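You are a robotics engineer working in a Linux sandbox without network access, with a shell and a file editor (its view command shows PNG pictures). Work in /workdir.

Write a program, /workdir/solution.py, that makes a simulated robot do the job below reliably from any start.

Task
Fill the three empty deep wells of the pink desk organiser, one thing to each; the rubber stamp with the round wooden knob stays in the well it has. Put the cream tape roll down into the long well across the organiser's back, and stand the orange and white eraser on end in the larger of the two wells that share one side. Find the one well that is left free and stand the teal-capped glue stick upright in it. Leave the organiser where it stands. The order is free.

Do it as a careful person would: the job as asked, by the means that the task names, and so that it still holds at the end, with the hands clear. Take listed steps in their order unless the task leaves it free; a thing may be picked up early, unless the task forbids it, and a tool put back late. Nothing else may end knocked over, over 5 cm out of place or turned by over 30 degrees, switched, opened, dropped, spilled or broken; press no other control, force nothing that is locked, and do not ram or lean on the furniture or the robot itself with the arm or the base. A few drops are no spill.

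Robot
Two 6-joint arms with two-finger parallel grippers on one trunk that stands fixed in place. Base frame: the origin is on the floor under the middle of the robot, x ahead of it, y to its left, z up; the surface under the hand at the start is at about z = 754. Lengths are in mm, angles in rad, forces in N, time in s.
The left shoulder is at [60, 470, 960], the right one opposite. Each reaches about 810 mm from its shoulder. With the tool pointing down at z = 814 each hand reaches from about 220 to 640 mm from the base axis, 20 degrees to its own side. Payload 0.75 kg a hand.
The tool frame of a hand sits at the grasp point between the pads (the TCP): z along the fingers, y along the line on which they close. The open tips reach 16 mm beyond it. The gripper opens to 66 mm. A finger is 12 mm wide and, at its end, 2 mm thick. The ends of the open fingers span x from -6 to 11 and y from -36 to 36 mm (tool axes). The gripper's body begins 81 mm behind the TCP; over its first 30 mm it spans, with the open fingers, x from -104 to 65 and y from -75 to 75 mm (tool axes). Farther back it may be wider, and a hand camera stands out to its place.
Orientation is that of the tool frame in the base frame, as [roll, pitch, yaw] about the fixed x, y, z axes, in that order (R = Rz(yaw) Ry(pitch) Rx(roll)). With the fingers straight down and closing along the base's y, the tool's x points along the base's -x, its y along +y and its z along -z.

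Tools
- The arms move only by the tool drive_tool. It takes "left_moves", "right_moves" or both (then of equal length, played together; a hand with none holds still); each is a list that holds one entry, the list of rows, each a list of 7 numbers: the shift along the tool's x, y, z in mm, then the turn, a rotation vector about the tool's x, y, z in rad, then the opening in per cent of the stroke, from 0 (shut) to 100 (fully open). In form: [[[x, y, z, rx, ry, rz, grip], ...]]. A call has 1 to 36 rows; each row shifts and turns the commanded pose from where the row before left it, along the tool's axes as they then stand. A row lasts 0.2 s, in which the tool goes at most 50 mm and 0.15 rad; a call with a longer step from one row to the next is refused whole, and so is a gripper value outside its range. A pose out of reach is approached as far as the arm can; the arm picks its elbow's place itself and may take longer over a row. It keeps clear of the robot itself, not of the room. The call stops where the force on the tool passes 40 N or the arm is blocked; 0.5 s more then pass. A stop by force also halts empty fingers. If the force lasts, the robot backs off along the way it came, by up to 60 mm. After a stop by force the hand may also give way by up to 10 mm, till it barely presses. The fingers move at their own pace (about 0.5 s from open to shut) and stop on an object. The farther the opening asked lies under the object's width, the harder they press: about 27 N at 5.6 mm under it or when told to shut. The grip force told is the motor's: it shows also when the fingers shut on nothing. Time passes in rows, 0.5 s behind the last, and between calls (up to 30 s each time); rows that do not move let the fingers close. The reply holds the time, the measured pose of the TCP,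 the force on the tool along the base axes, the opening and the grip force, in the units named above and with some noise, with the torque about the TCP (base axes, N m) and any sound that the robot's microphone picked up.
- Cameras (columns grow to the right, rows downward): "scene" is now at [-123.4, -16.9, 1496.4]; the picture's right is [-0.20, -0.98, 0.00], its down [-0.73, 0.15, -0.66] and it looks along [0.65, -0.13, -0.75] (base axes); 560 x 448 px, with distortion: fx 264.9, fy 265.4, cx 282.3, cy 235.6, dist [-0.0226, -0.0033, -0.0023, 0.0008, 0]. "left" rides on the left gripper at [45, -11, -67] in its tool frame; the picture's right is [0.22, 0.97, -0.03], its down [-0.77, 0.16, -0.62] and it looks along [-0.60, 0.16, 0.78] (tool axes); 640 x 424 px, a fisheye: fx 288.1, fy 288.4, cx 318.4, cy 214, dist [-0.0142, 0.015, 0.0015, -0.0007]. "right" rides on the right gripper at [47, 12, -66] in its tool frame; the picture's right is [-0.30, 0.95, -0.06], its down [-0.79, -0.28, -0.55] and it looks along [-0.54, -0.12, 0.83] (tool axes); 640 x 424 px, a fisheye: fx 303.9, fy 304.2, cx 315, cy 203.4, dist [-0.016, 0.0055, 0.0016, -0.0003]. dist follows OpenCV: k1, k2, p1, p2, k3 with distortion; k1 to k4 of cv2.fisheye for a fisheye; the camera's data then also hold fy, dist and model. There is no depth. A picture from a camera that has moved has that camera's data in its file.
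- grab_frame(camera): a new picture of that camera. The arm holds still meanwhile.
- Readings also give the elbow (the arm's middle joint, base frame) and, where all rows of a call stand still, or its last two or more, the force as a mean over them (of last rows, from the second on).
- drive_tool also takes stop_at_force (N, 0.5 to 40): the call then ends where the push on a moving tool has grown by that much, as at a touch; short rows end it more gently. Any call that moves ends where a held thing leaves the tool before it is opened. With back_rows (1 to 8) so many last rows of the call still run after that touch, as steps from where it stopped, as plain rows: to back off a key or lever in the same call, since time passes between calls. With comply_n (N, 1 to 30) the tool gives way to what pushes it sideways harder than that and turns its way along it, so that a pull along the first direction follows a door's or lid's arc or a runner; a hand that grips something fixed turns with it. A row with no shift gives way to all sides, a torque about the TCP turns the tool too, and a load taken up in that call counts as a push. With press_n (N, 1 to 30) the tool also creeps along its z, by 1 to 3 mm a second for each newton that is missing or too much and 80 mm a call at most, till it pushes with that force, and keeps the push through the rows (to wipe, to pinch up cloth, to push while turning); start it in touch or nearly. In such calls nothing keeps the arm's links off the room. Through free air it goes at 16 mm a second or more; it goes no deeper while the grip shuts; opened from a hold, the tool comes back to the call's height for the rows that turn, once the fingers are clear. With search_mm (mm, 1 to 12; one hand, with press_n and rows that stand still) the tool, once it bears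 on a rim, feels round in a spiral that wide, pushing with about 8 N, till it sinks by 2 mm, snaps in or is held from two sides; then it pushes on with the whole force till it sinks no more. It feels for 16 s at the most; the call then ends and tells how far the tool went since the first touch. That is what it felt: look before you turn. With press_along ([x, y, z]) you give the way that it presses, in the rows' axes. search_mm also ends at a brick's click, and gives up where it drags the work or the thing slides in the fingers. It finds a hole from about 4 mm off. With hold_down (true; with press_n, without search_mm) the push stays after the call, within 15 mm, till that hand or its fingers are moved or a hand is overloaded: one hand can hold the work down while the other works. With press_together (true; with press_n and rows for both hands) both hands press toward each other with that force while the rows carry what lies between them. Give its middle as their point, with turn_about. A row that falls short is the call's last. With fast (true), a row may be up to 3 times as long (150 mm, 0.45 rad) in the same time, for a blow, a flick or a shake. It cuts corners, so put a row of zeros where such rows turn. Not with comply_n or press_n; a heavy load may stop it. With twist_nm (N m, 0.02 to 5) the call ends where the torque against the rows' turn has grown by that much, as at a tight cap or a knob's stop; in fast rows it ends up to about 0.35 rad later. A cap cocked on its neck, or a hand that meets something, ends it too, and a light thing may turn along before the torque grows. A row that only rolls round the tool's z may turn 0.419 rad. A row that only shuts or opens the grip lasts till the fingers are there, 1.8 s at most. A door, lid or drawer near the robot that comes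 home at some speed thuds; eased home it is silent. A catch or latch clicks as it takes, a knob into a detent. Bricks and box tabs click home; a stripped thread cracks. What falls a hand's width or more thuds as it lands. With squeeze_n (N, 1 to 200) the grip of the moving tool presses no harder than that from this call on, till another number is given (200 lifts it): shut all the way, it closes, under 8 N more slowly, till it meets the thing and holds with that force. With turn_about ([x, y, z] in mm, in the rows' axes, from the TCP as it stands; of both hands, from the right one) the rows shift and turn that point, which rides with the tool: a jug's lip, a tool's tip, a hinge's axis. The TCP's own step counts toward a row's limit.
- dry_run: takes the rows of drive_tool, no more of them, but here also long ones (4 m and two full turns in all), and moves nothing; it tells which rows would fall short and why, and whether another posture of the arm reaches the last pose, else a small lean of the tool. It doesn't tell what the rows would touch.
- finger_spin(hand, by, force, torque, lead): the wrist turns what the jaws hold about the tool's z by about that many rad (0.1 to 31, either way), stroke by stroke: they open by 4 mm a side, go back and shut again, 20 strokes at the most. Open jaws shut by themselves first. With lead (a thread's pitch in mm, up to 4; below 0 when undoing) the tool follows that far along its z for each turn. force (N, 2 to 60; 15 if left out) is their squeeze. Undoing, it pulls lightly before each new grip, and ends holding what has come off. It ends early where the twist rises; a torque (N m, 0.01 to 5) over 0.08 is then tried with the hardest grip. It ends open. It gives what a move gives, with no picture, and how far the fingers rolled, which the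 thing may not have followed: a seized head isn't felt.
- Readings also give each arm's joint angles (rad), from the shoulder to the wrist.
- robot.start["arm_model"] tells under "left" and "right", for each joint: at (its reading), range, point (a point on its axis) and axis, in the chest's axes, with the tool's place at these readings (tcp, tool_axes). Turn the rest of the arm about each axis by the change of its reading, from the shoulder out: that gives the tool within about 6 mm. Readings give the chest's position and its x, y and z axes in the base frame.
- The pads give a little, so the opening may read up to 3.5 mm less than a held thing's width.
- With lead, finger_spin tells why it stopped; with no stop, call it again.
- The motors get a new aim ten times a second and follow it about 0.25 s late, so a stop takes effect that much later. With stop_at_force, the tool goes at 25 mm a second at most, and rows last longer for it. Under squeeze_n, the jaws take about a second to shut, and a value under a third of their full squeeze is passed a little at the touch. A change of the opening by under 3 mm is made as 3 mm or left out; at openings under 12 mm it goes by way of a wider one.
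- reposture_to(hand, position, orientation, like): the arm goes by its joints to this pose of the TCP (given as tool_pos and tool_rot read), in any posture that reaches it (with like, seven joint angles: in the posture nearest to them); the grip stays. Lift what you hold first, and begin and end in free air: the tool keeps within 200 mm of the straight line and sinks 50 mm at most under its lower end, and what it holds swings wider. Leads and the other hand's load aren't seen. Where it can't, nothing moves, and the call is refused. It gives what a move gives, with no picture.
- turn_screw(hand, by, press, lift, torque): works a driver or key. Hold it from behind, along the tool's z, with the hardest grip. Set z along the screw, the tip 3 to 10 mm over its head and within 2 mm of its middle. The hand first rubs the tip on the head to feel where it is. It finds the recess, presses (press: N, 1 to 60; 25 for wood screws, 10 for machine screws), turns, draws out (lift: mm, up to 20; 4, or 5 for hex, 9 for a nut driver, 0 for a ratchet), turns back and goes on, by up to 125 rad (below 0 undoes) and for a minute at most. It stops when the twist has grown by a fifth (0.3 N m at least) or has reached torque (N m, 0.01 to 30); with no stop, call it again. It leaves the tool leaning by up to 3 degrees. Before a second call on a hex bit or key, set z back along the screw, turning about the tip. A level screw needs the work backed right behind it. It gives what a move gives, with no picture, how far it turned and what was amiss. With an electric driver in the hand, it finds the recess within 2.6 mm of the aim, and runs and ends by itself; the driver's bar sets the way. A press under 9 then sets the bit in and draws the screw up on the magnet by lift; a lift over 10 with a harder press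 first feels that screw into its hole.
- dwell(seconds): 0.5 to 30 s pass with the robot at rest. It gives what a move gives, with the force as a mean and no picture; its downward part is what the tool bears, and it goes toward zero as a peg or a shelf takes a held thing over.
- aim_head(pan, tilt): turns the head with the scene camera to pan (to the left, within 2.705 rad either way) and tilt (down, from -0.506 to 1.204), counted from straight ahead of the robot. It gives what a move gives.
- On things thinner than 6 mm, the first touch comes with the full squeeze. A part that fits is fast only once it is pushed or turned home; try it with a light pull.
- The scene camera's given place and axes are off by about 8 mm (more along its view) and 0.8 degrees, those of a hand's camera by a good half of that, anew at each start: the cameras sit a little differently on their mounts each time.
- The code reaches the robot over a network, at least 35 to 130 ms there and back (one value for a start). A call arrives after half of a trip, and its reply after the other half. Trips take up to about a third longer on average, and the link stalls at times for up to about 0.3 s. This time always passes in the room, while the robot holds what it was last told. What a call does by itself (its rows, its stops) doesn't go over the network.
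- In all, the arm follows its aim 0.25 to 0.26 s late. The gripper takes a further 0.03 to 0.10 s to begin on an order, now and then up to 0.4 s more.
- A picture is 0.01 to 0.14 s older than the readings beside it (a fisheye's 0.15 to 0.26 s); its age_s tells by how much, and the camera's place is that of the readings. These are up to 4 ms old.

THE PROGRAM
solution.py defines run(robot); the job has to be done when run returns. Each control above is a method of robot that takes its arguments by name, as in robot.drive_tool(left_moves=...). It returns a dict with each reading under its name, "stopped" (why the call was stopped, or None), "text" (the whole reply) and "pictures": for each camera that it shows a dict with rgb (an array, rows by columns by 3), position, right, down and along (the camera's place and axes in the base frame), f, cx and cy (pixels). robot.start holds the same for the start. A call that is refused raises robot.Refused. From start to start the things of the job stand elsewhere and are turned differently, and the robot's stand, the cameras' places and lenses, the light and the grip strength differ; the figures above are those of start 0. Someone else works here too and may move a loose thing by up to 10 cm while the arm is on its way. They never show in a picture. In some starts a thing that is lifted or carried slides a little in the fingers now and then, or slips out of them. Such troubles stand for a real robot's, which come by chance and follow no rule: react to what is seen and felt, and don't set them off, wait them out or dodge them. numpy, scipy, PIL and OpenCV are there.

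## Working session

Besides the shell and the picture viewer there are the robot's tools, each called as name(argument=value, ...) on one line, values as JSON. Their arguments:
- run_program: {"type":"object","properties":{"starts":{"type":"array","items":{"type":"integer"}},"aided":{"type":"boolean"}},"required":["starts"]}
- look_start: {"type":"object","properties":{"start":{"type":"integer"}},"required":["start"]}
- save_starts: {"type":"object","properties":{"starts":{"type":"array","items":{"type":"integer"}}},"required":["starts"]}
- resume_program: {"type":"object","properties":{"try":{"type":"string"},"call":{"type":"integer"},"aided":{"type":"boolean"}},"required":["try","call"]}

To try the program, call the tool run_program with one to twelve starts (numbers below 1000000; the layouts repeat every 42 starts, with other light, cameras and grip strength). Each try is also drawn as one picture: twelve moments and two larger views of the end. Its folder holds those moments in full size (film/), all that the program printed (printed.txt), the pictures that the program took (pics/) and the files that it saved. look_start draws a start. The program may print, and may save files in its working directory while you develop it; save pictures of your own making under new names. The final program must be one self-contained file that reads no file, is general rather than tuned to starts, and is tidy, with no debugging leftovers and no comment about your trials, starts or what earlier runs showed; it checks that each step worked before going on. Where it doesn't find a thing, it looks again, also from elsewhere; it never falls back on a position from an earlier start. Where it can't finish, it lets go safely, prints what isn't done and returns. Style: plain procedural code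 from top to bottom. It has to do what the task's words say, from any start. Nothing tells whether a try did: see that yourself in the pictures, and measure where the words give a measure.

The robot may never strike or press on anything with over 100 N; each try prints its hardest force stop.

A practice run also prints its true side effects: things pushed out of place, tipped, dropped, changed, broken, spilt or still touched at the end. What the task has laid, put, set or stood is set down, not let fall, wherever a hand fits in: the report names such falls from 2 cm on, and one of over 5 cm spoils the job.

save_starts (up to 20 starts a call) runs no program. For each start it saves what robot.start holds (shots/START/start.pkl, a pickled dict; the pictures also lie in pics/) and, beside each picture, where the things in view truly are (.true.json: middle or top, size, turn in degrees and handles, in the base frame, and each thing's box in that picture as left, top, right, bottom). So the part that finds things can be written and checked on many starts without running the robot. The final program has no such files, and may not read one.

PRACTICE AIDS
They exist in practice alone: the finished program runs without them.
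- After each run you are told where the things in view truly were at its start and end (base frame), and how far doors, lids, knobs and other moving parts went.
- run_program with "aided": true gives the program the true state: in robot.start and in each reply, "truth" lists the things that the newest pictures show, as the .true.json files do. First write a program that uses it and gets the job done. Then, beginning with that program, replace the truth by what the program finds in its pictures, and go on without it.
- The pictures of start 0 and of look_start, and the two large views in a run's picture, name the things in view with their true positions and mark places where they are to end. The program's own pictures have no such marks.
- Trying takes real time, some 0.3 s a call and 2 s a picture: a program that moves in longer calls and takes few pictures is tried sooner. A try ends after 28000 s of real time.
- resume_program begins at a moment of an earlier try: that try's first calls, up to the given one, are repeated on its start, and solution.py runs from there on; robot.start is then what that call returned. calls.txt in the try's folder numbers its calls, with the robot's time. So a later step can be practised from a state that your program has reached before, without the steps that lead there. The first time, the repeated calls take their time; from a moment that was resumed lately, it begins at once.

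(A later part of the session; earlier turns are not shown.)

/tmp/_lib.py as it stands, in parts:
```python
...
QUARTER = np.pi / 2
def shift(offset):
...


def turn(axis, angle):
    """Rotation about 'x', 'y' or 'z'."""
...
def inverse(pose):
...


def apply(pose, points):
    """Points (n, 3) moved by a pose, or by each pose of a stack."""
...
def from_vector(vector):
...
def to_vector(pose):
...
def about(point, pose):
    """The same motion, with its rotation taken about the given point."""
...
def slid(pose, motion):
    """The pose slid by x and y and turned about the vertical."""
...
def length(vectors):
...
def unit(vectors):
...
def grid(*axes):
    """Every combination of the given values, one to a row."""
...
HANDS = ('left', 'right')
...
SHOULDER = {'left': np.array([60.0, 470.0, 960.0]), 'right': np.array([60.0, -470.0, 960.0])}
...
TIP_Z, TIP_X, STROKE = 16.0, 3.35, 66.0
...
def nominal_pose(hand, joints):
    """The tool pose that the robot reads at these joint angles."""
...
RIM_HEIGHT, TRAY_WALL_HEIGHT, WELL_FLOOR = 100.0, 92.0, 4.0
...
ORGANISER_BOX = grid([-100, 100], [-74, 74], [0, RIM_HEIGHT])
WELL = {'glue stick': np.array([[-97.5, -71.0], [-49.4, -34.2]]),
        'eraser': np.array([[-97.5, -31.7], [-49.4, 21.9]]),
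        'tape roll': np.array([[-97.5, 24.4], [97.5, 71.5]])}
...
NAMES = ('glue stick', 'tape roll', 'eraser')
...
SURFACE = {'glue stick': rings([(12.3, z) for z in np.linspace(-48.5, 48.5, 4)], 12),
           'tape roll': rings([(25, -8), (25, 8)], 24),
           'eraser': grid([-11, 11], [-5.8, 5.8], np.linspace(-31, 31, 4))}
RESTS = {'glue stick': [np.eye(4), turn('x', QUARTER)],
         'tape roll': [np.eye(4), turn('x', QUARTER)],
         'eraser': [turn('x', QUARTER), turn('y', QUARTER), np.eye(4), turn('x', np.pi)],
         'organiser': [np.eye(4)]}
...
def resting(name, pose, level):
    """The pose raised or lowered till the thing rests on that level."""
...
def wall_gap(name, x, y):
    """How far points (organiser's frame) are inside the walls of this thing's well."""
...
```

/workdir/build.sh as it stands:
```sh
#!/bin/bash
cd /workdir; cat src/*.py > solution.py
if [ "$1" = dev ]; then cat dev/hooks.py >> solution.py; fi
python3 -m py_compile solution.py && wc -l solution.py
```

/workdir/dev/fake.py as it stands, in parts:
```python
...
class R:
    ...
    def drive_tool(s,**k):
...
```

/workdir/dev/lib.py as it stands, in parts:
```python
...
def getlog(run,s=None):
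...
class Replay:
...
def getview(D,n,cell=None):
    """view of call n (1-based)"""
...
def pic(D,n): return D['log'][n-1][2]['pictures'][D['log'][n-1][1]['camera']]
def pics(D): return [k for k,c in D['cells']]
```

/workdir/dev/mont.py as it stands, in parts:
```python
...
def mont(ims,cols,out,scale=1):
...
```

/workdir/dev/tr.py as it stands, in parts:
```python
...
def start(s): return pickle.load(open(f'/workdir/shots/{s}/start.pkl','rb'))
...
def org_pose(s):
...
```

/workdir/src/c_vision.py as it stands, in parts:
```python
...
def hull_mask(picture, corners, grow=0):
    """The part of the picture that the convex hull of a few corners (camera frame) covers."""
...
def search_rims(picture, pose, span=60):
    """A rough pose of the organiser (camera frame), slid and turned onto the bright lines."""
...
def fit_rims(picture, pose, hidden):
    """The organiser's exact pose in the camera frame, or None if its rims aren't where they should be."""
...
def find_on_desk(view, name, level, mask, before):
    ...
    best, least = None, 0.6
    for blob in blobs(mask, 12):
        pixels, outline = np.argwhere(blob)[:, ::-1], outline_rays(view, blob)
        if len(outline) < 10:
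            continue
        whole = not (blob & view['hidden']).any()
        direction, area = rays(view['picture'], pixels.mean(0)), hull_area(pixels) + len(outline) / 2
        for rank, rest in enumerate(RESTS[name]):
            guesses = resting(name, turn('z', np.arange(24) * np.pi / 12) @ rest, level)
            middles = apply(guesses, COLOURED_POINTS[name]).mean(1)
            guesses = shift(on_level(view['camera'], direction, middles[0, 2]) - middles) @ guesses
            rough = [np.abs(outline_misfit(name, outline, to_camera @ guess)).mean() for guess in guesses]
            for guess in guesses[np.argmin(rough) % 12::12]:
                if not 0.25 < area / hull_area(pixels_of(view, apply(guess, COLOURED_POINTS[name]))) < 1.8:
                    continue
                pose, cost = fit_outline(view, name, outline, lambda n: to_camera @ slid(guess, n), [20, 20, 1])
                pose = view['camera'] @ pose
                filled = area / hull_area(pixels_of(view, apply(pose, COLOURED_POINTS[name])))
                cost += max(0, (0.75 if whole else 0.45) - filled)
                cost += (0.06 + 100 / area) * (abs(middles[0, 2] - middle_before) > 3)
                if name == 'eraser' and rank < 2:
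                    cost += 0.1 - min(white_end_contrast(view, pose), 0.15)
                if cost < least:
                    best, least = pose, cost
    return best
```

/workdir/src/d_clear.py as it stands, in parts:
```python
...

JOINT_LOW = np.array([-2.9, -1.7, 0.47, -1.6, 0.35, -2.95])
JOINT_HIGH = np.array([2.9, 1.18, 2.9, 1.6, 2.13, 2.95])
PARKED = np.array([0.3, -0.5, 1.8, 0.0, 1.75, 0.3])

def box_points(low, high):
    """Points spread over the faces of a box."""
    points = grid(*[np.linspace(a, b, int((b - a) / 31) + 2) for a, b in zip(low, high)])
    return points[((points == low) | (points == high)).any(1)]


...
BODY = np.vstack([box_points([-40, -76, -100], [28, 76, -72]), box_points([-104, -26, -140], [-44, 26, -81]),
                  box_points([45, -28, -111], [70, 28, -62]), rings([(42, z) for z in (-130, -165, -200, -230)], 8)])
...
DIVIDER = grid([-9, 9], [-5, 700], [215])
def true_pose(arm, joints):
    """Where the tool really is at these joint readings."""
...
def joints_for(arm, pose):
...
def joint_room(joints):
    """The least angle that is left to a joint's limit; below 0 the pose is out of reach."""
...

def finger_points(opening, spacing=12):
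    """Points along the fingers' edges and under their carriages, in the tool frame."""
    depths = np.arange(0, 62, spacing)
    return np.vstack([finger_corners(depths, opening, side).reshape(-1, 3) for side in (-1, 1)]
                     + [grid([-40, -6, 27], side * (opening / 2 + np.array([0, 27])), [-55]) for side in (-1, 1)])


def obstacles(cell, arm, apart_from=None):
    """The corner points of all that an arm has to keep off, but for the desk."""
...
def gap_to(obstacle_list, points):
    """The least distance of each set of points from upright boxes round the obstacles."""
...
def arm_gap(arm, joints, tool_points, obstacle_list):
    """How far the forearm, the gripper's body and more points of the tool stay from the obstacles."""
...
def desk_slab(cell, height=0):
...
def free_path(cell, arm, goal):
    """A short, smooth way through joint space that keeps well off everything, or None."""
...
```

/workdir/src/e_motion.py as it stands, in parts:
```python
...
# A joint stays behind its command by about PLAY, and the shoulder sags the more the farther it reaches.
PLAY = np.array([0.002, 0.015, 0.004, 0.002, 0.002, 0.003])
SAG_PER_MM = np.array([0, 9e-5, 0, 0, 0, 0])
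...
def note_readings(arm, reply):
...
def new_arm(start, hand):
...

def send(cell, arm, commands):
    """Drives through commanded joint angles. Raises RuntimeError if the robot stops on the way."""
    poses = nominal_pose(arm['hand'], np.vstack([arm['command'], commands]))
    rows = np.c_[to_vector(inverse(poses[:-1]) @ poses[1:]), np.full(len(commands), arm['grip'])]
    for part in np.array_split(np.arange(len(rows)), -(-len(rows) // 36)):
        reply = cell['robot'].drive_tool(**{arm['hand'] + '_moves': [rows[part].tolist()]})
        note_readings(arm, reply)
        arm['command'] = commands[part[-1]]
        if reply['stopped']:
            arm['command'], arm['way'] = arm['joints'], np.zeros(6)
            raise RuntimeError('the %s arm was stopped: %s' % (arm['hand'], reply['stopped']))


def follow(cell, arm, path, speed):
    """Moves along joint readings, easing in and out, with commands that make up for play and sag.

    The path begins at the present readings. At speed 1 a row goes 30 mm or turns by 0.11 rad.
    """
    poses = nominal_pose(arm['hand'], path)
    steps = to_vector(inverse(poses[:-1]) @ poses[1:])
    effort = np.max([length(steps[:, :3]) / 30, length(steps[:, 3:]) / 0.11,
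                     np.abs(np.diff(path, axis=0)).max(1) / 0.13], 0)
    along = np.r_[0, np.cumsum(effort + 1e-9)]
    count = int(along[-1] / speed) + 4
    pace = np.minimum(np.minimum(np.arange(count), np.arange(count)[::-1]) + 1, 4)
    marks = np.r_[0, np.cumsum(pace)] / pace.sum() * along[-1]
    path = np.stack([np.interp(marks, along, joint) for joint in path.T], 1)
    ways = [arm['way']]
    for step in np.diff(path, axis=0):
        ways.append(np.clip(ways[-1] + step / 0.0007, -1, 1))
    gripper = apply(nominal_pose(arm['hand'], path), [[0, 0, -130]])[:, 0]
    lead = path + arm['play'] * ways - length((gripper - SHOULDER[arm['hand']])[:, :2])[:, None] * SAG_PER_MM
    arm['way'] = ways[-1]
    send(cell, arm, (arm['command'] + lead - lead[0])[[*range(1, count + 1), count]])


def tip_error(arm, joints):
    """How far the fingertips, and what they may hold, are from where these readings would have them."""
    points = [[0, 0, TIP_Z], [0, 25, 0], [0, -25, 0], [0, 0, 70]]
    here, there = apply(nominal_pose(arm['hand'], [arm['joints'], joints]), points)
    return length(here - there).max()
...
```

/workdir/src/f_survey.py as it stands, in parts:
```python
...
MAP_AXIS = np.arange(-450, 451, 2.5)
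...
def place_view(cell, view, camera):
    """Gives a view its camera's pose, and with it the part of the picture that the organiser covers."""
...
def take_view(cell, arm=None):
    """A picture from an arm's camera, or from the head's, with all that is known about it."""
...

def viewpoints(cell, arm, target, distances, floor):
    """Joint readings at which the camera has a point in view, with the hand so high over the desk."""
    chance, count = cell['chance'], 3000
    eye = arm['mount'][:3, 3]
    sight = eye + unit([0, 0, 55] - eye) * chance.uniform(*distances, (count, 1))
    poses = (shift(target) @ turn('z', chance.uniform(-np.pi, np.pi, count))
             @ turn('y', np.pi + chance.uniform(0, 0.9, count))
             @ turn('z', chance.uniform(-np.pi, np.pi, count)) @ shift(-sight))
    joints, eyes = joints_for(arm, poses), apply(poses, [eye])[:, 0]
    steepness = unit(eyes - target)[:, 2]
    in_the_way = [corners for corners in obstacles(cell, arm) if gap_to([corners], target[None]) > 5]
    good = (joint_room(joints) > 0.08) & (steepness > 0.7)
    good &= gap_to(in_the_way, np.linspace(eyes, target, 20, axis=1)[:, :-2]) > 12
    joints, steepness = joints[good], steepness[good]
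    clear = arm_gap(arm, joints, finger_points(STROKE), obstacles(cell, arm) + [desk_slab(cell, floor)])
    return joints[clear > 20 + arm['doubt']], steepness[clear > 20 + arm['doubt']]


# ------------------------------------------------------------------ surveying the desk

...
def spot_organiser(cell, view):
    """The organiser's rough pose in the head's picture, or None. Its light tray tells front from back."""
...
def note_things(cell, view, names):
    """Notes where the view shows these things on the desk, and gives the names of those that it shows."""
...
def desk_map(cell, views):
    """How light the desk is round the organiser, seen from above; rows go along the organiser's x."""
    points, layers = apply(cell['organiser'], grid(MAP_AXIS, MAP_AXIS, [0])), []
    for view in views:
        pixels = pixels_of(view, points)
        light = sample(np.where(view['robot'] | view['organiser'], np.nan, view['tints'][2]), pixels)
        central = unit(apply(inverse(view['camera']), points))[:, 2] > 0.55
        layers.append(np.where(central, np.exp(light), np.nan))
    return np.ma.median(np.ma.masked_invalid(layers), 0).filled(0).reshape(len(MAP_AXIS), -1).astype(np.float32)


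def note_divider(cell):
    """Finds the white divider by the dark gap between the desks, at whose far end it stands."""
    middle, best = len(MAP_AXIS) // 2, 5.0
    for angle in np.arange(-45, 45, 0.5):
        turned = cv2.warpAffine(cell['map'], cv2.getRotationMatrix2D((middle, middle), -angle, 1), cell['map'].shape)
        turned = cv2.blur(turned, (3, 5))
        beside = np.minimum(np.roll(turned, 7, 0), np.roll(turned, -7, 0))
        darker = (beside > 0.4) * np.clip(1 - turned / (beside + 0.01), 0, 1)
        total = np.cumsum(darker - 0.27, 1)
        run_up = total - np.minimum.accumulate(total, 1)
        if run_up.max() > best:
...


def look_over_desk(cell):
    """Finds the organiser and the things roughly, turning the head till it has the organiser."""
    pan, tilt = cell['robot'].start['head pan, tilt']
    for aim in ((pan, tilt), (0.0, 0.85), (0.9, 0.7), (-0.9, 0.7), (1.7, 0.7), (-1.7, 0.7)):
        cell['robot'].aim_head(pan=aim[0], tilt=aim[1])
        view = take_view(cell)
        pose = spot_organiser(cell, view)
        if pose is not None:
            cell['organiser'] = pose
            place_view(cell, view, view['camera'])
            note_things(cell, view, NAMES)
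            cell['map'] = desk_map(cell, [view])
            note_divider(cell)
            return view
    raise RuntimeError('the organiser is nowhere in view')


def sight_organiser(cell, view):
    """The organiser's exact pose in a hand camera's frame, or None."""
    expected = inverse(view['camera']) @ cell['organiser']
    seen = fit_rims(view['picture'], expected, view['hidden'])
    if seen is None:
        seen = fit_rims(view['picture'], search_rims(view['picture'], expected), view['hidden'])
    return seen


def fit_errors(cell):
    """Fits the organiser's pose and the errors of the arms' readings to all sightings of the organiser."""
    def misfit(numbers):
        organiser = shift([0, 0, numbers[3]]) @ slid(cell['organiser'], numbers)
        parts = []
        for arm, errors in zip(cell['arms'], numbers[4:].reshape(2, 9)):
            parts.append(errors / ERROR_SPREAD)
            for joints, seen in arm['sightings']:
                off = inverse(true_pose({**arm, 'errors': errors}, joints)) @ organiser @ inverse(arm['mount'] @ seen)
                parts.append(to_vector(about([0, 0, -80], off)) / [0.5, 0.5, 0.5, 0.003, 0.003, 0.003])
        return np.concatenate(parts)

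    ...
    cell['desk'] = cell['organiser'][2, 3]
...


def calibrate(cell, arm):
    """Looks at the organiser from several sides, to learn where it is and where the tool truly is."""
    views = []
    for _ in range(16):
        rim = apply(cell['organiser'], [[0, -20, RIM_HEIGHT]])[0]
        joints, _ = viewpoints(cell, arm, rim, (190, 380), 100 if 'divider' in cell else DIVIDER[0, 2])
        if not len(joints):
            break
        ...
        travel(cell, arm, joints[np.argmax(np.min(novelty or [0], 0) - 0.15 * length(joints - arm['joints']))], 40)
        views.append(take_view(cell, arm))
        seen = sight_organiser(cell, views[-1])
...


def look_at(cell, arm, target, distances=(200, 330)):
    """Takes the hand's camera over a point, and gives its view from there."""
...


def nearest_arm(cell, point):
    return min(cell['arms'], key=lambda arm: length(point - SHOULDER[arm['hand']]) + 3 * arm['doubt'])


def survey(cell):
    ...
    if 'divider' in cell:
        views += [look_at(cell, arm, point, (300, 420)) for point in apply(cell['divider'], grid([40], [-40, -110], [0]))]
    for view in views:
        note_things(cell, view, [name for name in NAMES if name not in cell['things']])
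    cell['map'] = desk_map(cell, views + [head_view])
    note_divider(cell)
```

```bash
cd /workdir
python3 - <<'E'
s=open('src/e_motion.py').read()
s=s.replace("PLAY = np.array([0.002, 0.015, 0.004, 0.002, 0.002, 0.003])","PLAY = np.array([0.002, 0.016, 0.006, 0.002, 0.003, 0.003])")
a=s.index("def send")
s=s[:a]+'''def send(cell, arm, commands):
    """Drives through commanded joint angles, and tells whether the robot got through them."""
    poses = nominal_pose(arm['hand'], np.vstack([arm['command'], commands]))
    rows = np.c_[to_vector(inverse(poses[:-1]) @ poses[1:]), np.full(len(commands), arm['grip'])]
    for part in np.array_split(np.arange(len(rows)), -(-len(rows) // 36)):
        reply = cell['robot'].drive_tool(**{arm['hand'] + '_moves': [rows[part].tolist()]})
        note_readings(arm, reply)
        arm['command'] = commands[part[-1]]
        if reply['stopped']:
            arm['command'], arm['way'] = arm['joints'], np.zeros(6)
        if arm['holds'] and arm['opening'] < 5:
            raise RuntimeError('the %s slipped out of the fingers' % arm['holds'])
        if reply['stopped']:
            return False
    return True


def follow(cell, arm, path, speed):
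    """Moves along joint readings, easing in and out, with commands that make up for play and sag.

    The path begins at the present readings. At speed 1 a row goes 30 mm or turns by 0.11 rad, but
    less with a stretched arm, whose friction shows as a large force.
    """
    poses = nominal_pose(arm['hand'], path)
    steps = to_vector(inverse(poses[:-1]) @ poses[1:])
    effort = np.max([length(steps[:, :3]) / 30, length(steps[:, 3:]) / 0.11,
                     np.abs(np.diff(path, axis=0)).max(1) / 0.13], 0)
    along = np.r_[0, np.cumsum(effort * np.interp(path[1:, 2], [0.7, 1.1], [1.8, 1]) + 1e-9)]
    count = int(along[-1] / speed) + 4
    pace = np.minimum(np.minimum(np.arange(count), np.arange(count)[::-1]) + 1, 4)
    marks = np.r_[0, np.cumsum(pace)] / pace.sum() * along[-1]
    path = np.stack([np.interp(marks, along, joint) for joint in path.T], 1)
    ways = [arm['way']]
    for step in np.diff(path, axis=0):
        ways.append(np.clip(ways[-1] + step / 0.0005, -1, 1))
    gripper = apply(nominal_pose(arm['hand'], path), [[0, 0, -130]])[:, 0]
    lead = path + arm['play'] * ways - length((gripper - SHOULDER[arm['hand']])[:, :2])[:, None] * SAG_PER_MM
    arm['way'] = ways[-1]
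    return send(cell, arm, (arm['command'] + lead - lead[0])[[*range(1, count + 1), count]])


def tip_offsets(arm, joints):
    """How points round the fingertips would move on going to other joint readings."""
    points = [[0, 0, TIP_Z], [0, 30, 0], [0, -30, 0], [0, 0, 70]]
    moves = apply(nominal_pose(arm['hand'], joints), points) - apply(nominal_pose(arm['hand'], arm['joints']), points)
    return moves.reshape(np.shape(joints)[:-1] + (12,)) / 2


def settle(cell, arm, joints, tolerance):
    """Corrects what is left of a move. Joints move in small jerks, so as few as possible are used."""
    for attempt in range(6):
        off = tip_offsets(arm, joints)
        if length(off) < tolerance * (1 + attempt / 6):
            return
        if length(off) > tolerance + 4 and attempt > 2:
            break
        effects, choices = tip_offsets(arm, arm['joints'] + np.eye(6) / 1000).T * 1000, []
        for used in grid(*[[0, 1]] * 6)[1:]:
            step = used * np.linalg.solve((effects * used).T @ (effects * used) + 60 * np.eye(6), used * (off @ effects))
            choices.append((length(effects @ step - off) + 0.1 * used.sum() + 0.15 * (step * arm['way'] < 0).sum(), step))
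        aim, way = arm['joints'] + min(choices, key=lambda choice: choice[0])[1], arm['way']
        if follow(cell, arm, np.array([arm['joints'], aim]), 0.4):
            arm['play'] = np.clip(arm['play'] + 0.1 * (arm['way'] - way) * (aim - arm['joints']), 0, 1.5 * PLAY)
    if length(tip_offsets(arm, joints)) > tolerance + 4:
        raise RuntimeError('the %s hand is held up' % arm['hand'])


def travel(cell, arm, joints, tolerance=30):
    """Goes through free air to these joint readings; after a stop it goes on more slowly."""
    for speed in (1.0, 0.5, 0.3):
        path = free_path(cell, arm, joints)
        if path is not None and follow(cell, arm, path, speed):
            return settle(cell, arm, joints, tolerance)
    raise RuntimeError('the %s arm has no free way' % arm['hand'])


def glide(cell, arm, pose, tolerance):
    """Takes the tool slowly along a straight line to a pose."""
    for speed in (0.25, 0.12):
        here = true_pose(arm, arm['joints'])
        way = to_vector(inverse(here) @ pose)
        path = joints_for(arm, np.array([here @ from_vector(way * share) for share in np.linspace(0, 1, 13)]))
        if follow(cell, arm, path, speed):
            break
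    settle(cell, arm, path[-1], tolerance)


def park(cell, apart_from=None):
    for arm in cell['arms']:
        if arm is not apart_from and length(tip_offsets(arm, PARKED)) > 40:
            travel(cell, arm, PARKED)


def set_opening(cell, arm, opening):
    arm['grip'] = float(np.clip(100 * opening / STROKE, 0, 100))
    send(cell, arm, np.tile(arm['command'], (3, 1)))


'''
open('src/e_motion.py','w').write(s)

s=open('src/d_clear.py').read()
s=s.replace("JOINT_LOW = np.array([-2.9, -1.7, 0.47,","JOINT_LOW = np.array([-2.9, -1.7, 0.52,")
s=s.replace("\n\n\ndef box_points","\nASIDE = np.array([0.0, 0.1, 1.3, 0.0, 1.85, 0.0])\n\n\ndef box_points")
s=s.replace('''def finger_points(''','''def strain(joints):
    """A cost for postures near a limit, with a stretched elbow or with a twisted forearm."""
    room = joint_room(joints)
    return (np.where(room > 0, 40 * np.maximum(0.12 - room, 0), np.inf)
            + 8 * np.maximum(0.95 - joints[..., 2], 0) + 4 * np.maximum(np.abs(joints[..., 3]) - 0.7, 0))


def finger_points(''')
open('src/d_clear.py','w').write(s)

s=open('src/c_vision.py').read()
s=s.replace("guesses = resting(name, turn('z', np.arange(24) * np.pi / 12) @ rest, level)",
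"""looks_round = rank == 0 and name in ('glue stick', 'tape roll')
            guesses = resting(name, turn('z', np.arange(1 if looks_round else 24) * np.pi / 12) @ rest, level)""")
s=s.replace("slid(guess, n), [20, 20, 1])","slid(guess, n),\n                                         [20, 20, 0.001 if looks_round else 1])")
open('src/c_vision.py','w').write(s)

s=open('src/f_survey.py').read()
a=s.index("def viewpoints");b=s.index("# ------------------------------------------------------------------ surveying")
s=s[:a]+'''def viewpoints(cell, arm, target, distance):
    """Joint readings at which the camera sees a point from at least so far, and a cost for each."""
    chance, count, eye = cell['chance'], 4000, arm['mount'][:3, 3]
    farther = 280 * chance.random((count, 1)) ** 2
    poses = (shift(target) @ turn('z', chance.uniform(-np.pi, np.pi, count))
             @ turn('y', np.pi + chance.uniform(0, 1.1, count)) @ turn('z', chance.uniform(-np.pi, np.pi, count))
             @ shift(-eye - unit([0, 0, 55] - eye) * (distance + farther)))
    joints, eyes = joints_for(arm, poses), apply(poses, [eye])[:, 0]
    slant = 1 - unit(eyes - target)[:, 2]
    costs = strain(joints) + 6 * slant + 30 * np.maximum(slant - 0.25, 0) + farther[:, 0] / 100
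    in_the_way = [corners for corners in obstacles(cell, arm) if gap_to([corners], target[None]) > 5]
    good = (costs < 16) & (gap_to(in_the_way, np.linspace(eyes, target, 20, axis=1)[:, :-2]) > 12)
    floor = desk_slab(cell, 100 if 'divider' in cell else DIVIDER[0, 2])
    good[good] = arm_gap(arm, joints[good], finger_points(STROKE), obstacles(cell, arm) + [floor]) > 20 + arm['doubt']
    if not good.any():
        raise RuntimeError('the %s hand cannot look there' % arm['hand'])
    return joints[good], costs[good]


'''+s[b:]
s=s.replace("central = unit(","central = (length(points - cell['organiser'][:3, 3]) < MAP_AXIS[-10])\n        central &= unit(")
s=s.replace("darker = (beside > 0.4) * np.clip","darker = ((beside > 0.4) & (cv2.erode(turned, np.ones((9, 9))) > 0)) * np.clip")
a=s.index("def look_over_desk");b=s.index("def fit_errors")
s=s[:a]+'''def look_over_desk(cell):
    """Finds all roughly with the head, which turns till it has the organiser, clear of the arms."""
    first_aim = cell['robot'].start['head pan, tilt']
    for count, aim in enumerate([first_aim, first_aim, (0.0, 0.85), (0.9, 0.7), (-0.9, 0.7), (1.7, 0.7), (-1.7, 0.7)]):
        if count == 1:
            for arm in cell['arms']:
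                travel(cell, arm, ASIDE)
        cell['robot'].aim_head(pan=aim[0], tilt=aim[1])
        view = take_view(cell)
        pose = spot_organiser(cell, view)
        if pose is None:
            continue
        covered = view['robot'][hull_mask(view['picture'], apply(inverse(view['camera']) @ pose, ORGANISER_BOX))]
        if count or covered.mean() < 0.15:
            cell['organiser'] = pose
            place_view(cell, view, view['camera'])
            note_things(cell, view, NAMES)
            note_divider(cell, [view])
            return view
    raise RuntimeError('the organiser is nowhere in view')


def sight_organiser(cell, view):
    """The organiser's exact pose in a hand camera's frame, or None."""
    picture, to_camera = view['picture'], inverse(view['camera'])
    seen = fit_rims(picture, search_rims(picture, to_camera @ cell['organiser']), view['hidden'])
    if seen is None:
        spotted = spot_organiser(cell, view)
        if spotted is not None:
            seen = fit_rims(picture, search_rims(picture, to_camera @ spotted), view['hidden'])
    return seen


'''+s[b:]
s=s.replace('''def note_divider(cell):
    """Finds the white divider by the dark gap between the desks, at whose far end it stands."""
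''','''def note_divider(cell, views):
    """Maps the desk, and finds the white divider at the far end of the dark gap between two desks."""
    cell['map'] = desk_map(cell, views)
''')
s=s.replace('''    cell['map'] = desk_map(cell, views + [head_view])
    note_divider(cell)''','''    note_divider(cell, views + [head_view])''')
s=s.replace('''                off = inverse(true_pose({**arm, 'errors': errors}, joints)) @ organiser @ inverse(arm['mount'] @ seen)
                parts.append(to_vector(about([0, 0, -80], off)) / [0.5, 0.5, 0.5, 0.003, 0.003, 0.003])''',
'''                off = inverse(organiser) @ true_pose({**arm, 'errors': errors}, joints) @ arm['mount'] @ seen
                parts.append(to_vector(about([0, 0, -RIM_HEIGHT], off)) / [0.6, 0.6, 0.6, 0.006, 0.006, 0.003])''')
a=s.index("        joints, _ = viewpoints(cell, arm, rim");b=s.index("        views.append(take_view(cell, arm))")
s=s[:a]+'''        joints, costs = viewpoints(cell, arm, rim, 190 + 3 * arm['doubt'] * (not views))
        novelty = [length((joints - view['joints']) * [3, 2, 1, 2, 2, 0.7]) for view in views]
        travel(cell, arm, joints[np.argmin(costs + 0.5 * length(joints - arm['joints']) - 3 * np.min(novelty or [0], 0))])
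'''+s[b:]
s=s.replace("190 + 3 * arm['doubt'] * (not views))","190 if arm['sightings'] else 280)")
s=s.replace("    views = []\n    for _ in range(16):","    park(cell, arm)\n    views = []\n    for _ in range(16):")
a=s.index("def look_at");b=s.index("def nearest_arm")
s=s[:a]+'''def look_at(cell, arm, target, distance=200):
    """Takes the hand's camera over a point, and gives its view from there."""
    if arm['doubt']:
        calibrate(cell, arm)
    park(cell, arm)
    joints, costs = viewpoints(cell, arm, target, distance)
    travel(cell, arm, joints[np.argmin(costs + length(joints - arm['joints']))])
    return take_view(cell, arm)


'''+s[b:]
s=s.replace("views += [look_at(cell, arm, point, (300, 420)) for point in apply(cell['divider'], grid([40], [-40, -110], [0]))]","views += [look_at(cell, arm, point, 320) for point in apply(cell['divider'], grid([40], [-40, -110], [0]))]")
open('src/f_survey.py','w').write(s)
E
cat > src/g_plan.py <<'E'
# ------------------------------------------------------------------ choosing how to take and put

def pinches(roll, height, bite):
    """Tool poses, at every pitch, whose fingertips reach by the bite past a point on a thing's axis."""
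    return (shift([0, 0, height]) @ turn('z', roll) @ turn('y', np.radians(np.arange(90, 271, 5)))
            @ shift([-TIP_X, 0, bite - TIP_Z]))


# The tool's poses in each thing's frame, and the turns that leave the thing's shape as it is.
GRASPS = {'glue stick': pinches(0, 38, 3),
          'tape roll': pinches(0, 0, 3),
          'eraser': np.vstack([pinches(0, 24, 2), pinches(QUARTER, 22, 0)])}
ROLLS = turn('z', np.arange(24) * np.pi / 12)
ALIKE = {'glue stick': ROLLS,
         'tape roll': np.vstack([ROLLS, ROLLS @ turn('x', np.pi)]),
         'eraser': np.vstack([ROLLS[::12], ROLLS[::12] @ turn('x', np.pi)])}
OPEN_TO_TAKE, OPEN_TO_RELEASE, LIFT, ENTRY_GAP, REGRASP_COST = 20.0, 3.5, 35.0, 12.0, 14.0


def grasp_width(name, grasp):
    return np.ptp(SURFACE[name] @ grasp[:3, 1])


def raised(pose, height):
    return shift(np.multiply.outer(height, [0, 0, 1.0])) @ pose


def backed_off(tool):
    return raised(tool, 15) @ shift([0, 0, -35])


def crowding(gaps):
    return np.where(gaps > 4, 0.03 * np.maximum(25 - gaps, 0) ** 2, np.inf)


def desk_costs(cell, arm, name, poses, grasps):
    """The cost of having the thing in each grasp at each pose on the desk, by pose, like turn and grasp."""
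    tools = poses[:, None, None] @ ALIKE[name][:, None] @ grasps
    costs = np.full(tools.shape[:3], np.inf)
    good = (np.abs(tools[..., 2, 1]) < 0.14) & (tools[..., 2, 2] < -0.45)
    joints = joints_for(arm, np.stack([tools[good], backed_off(tools[good]), raised(tools[good], LIFT)], 1))
    over_desk = (tools[good][:, 2, :3] @ BODY.T).min(1) + tools[good][:, 2, 3] - cell['desk']
    cost = strain(joints).max(1) + crowding(1.5 * over_desk - 4) + 2 * (1 + tools[good][:, 2, 2])
    fingers = finger_points(min(grasp_width(name, grasps[-1]) + OPEN_TO_TAKE, STROKE))
    near = np.isfinite(cost)
    cost[near] += crowding(arm_gap(arm, joints[near, :2], fingers, obstacles(cell, arm, name)).min(1))
    costs[good] = cost
    return costs


def well_poses(name):
    """Poses (organiser's frame) in which the thing would stand on its well's floor, and their costs."""
    if name == 'tape roll':
        x, y, yaw, flip, lean, tilt = grid(np.linspace(-54, 54, 7), np.linspace(-12, 12, 7), [-0.3, -0.15, 0, 0.15, 0.3],
                                           [0, np.pi], [-0.4, -0.2, 0, 0.2, 0.4], np.radians(np.arange(54, 127, 12))).T
        turns = turn('y', lean) @ turn('z', yaw + flip + QUARTER) @ turn('y', tilt)
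    else:
        x, y, yaw = grid(np.linspace(-8, 8, 5), np.linspace(-8, 8, 9), np.arange(36) * np.pi / 18).T
        turns = turn('z', yaw)
    poses = resting(name, shift(np.c_[x, y, 0 * x] + [*WELL[name].mean(0), 0]) @ turns, WELL_FLOOR)
    points = apply(poses, SURFACE[name])
    gaps = wall_gap(name, points[..., 0], points[..., 1]).min(1)
    costs = 1.5 * np.maximum(6.5 - gaps, 0) + (0.0 if name == 'tape roll' else 0.5) * np.hypot(x, y)
    return poses[gaps > 3], costs[gaps > 3]


def least_rise(name, points):
    """By how much each set of points (organiser's frame) has to rise to keep off the rims."""
    x, y, z = np.moveaxis(points.astype(np.float32), -1, 0)
    rim = np.where((np.abs(x) < 43) & (y < 40), TRAY_WALL_HEIGHT, RIM_HEIGHT) + 1.5
    return np.maximum(((wall_gap(name, x, y) < 1.5) * (rim - z)).max(-1), 0)


def way_into_well(cell, arm, name, grasp):
    """The least cost of putting the thing into its well in this grasp, and the tool's poses over and in it."""
    poses, costs = well_poses(name)
    entries = cell['organiser'] @ raised(poses @ grasp, RIM_HEIGHT - WELL_FLOOR + ENTRY_GAP)
    good = entries[:, 2, 2] < -0.64
    costs[good] += strain(joints_for(arm, entries[good]))
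    good &= np.isfinite(costs)
    if not good.any():
        return np.inf, None, None
    tools, entries, costs = poses[good] @ grasp, entries[good], costs[good]
    fingers = finger_points(grasp_width(name, grasp) + OPEN_TO_RELEASE, 3)
    drops = least_rise(name, apply(tools, np.vstack([fingers, BODY[BODY[:, 2] > -85] + [0, 0, 4]])))
    tools = cell['organiser'] @ raised(tools, drops)
    costs += np.interp(drops, [0, 15, 40, 46, 100], [0, 8 if name == 'tape roll' else 25, 75, 150, 1000])
    best = np.argsort(costs)[:300]
    joints = joints_for(arm, tools[best])
    around = obstacles({key: value for key, value in cell.items() if key != 'organiser'}, arm, name)
    costs = costs[best] + strain(joints) + crowding(arm_gap(arm, joints, fingers[-12:], around))
    return costs.min(), entries[best[costs.argmin()]], tools[best[costs.argmin()]]


def free_spots(cell, name):
    """Poses on plain, free desk at which the thing could be put down to take it another way."""
    plain = cv2.erode((cell['map'] > 0.45).astype(np.uint8), np.ones((37, 37), np.uint8))
    places = grid(np.arange(-160, 321, 40), np.arange(-320, 1, 40), [0])
    cells = np.searchsorted(MAP_AXIS, places[:, :2])
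    places = apply(cell['organiser'], places[plain[cells[:, 0], cells[:, 1]] > 0])
    room = gap_to(obstacles({**cell, 'arms': []}, None, name), places[:, None])
    places = places[np.argsort(-room)[:min(40, (room > 55).sum())]]
    rests = RESTS[name][:3] if name != 'glue stick' else RESTS[name][:1]
    turns = np.vstack([turn('z', np.arange(12 if rest[2, 2] < 0.5 or name == 'eraser' else 1) * np.pi / 12) @ rest
                       for rest in rests])
    return resting(name, (shift(places)[:, None] @ turns).reshape(-1, 4, 4), cell['desk'])


def costs_to_go(cell, name):
    """What it costs to finish from each grasp of each arm, and from each free spot, with regrasps if need be."""
    if name not in cell['well costs']:
        cell['well costs'][name] = np.array([[way_into_well(cell, arm, name, grasp)[0] for grasp in GRASPS[name]]
                                             for arm in cell['arms']])
    spots, from_grasp = free_spots(cell, name), cell['well costs'][name]
    handling = np.stack([desk_costs(cell, arm, name, spots, GRASPS[name]).min(1) + arm['doubt'] / 10
                         for arm in cell['arms']], 1)
    for _ in range(2):
        from_spot = (handling + from_grasp).min((1, 2)) + REGRASP_COST
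        from_grasp = np.minimum(from_grasp, (handling + from_spot[:, None, None]).min(0, initial=np.inf))
    return from_grasp, spots, from_spot


E
cd dev && cat > t.py <<'E'
from lib import *
for s in (3,18,27):
    D=getlog(9,s);c=D['cell'];V=[getview(D,n,c)[2] for n in pics(D)[:11]]
    for vs in (V[:1],V):
        c.pop('divider',None);note_divider(c,vs);v=to_vector(inverse(c['organiser'])@c['divider']);print(s,v[:2].round(),np.degrees(v[5]).round(1))
DIV={};ims=[]
for s in range(42):
    d=start(s);O=org_pose(s);cell={'robot':Replay(d),'desk':O[2,3],'things':{},'organiser':O,'arms':[new_arm(d,h) for h in HANDS]}
    view=take_view(cell);sp=spot_organiser(cell,view)
    if sp is not None and s!=24: place_view(cell,view,shift((O-sp)[:3,3])@view['camera'])
    note_divider(cell,[view]);DIV[s]=(cell.get('divider'),cell['map'])
    im=cv2.cvtColor(np.clip(cell['map'].T[::-1]*200,0,255).astype(np.uint8),cv2.COLOR_GRAY2BGR)
    if 'divider' in cell:
        p=apply(inverse(O)@cell['divider'],[[0,0,0],[0,300,0]])[:,:2]/2.5*[1,-1]+180;cv2.line(im,p[0].round().astype(int),p[1].round().astype(int),(0,0,255),1)
    ims.append(im[100:,:240])
pickle.dump(DIV,open('div.pkl','wb'));mont(ims,7,'m1.png')
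E
python3 t.py
```

```text
3 [-235. -239.] 15.5
3 [-211. -242.] 18.0
18 [-137.  -85.] 10.0
18 [-141.  -84.] 9.5
27 [-243. -142.] 17.5
27 [-202. -271.] 17.0
```

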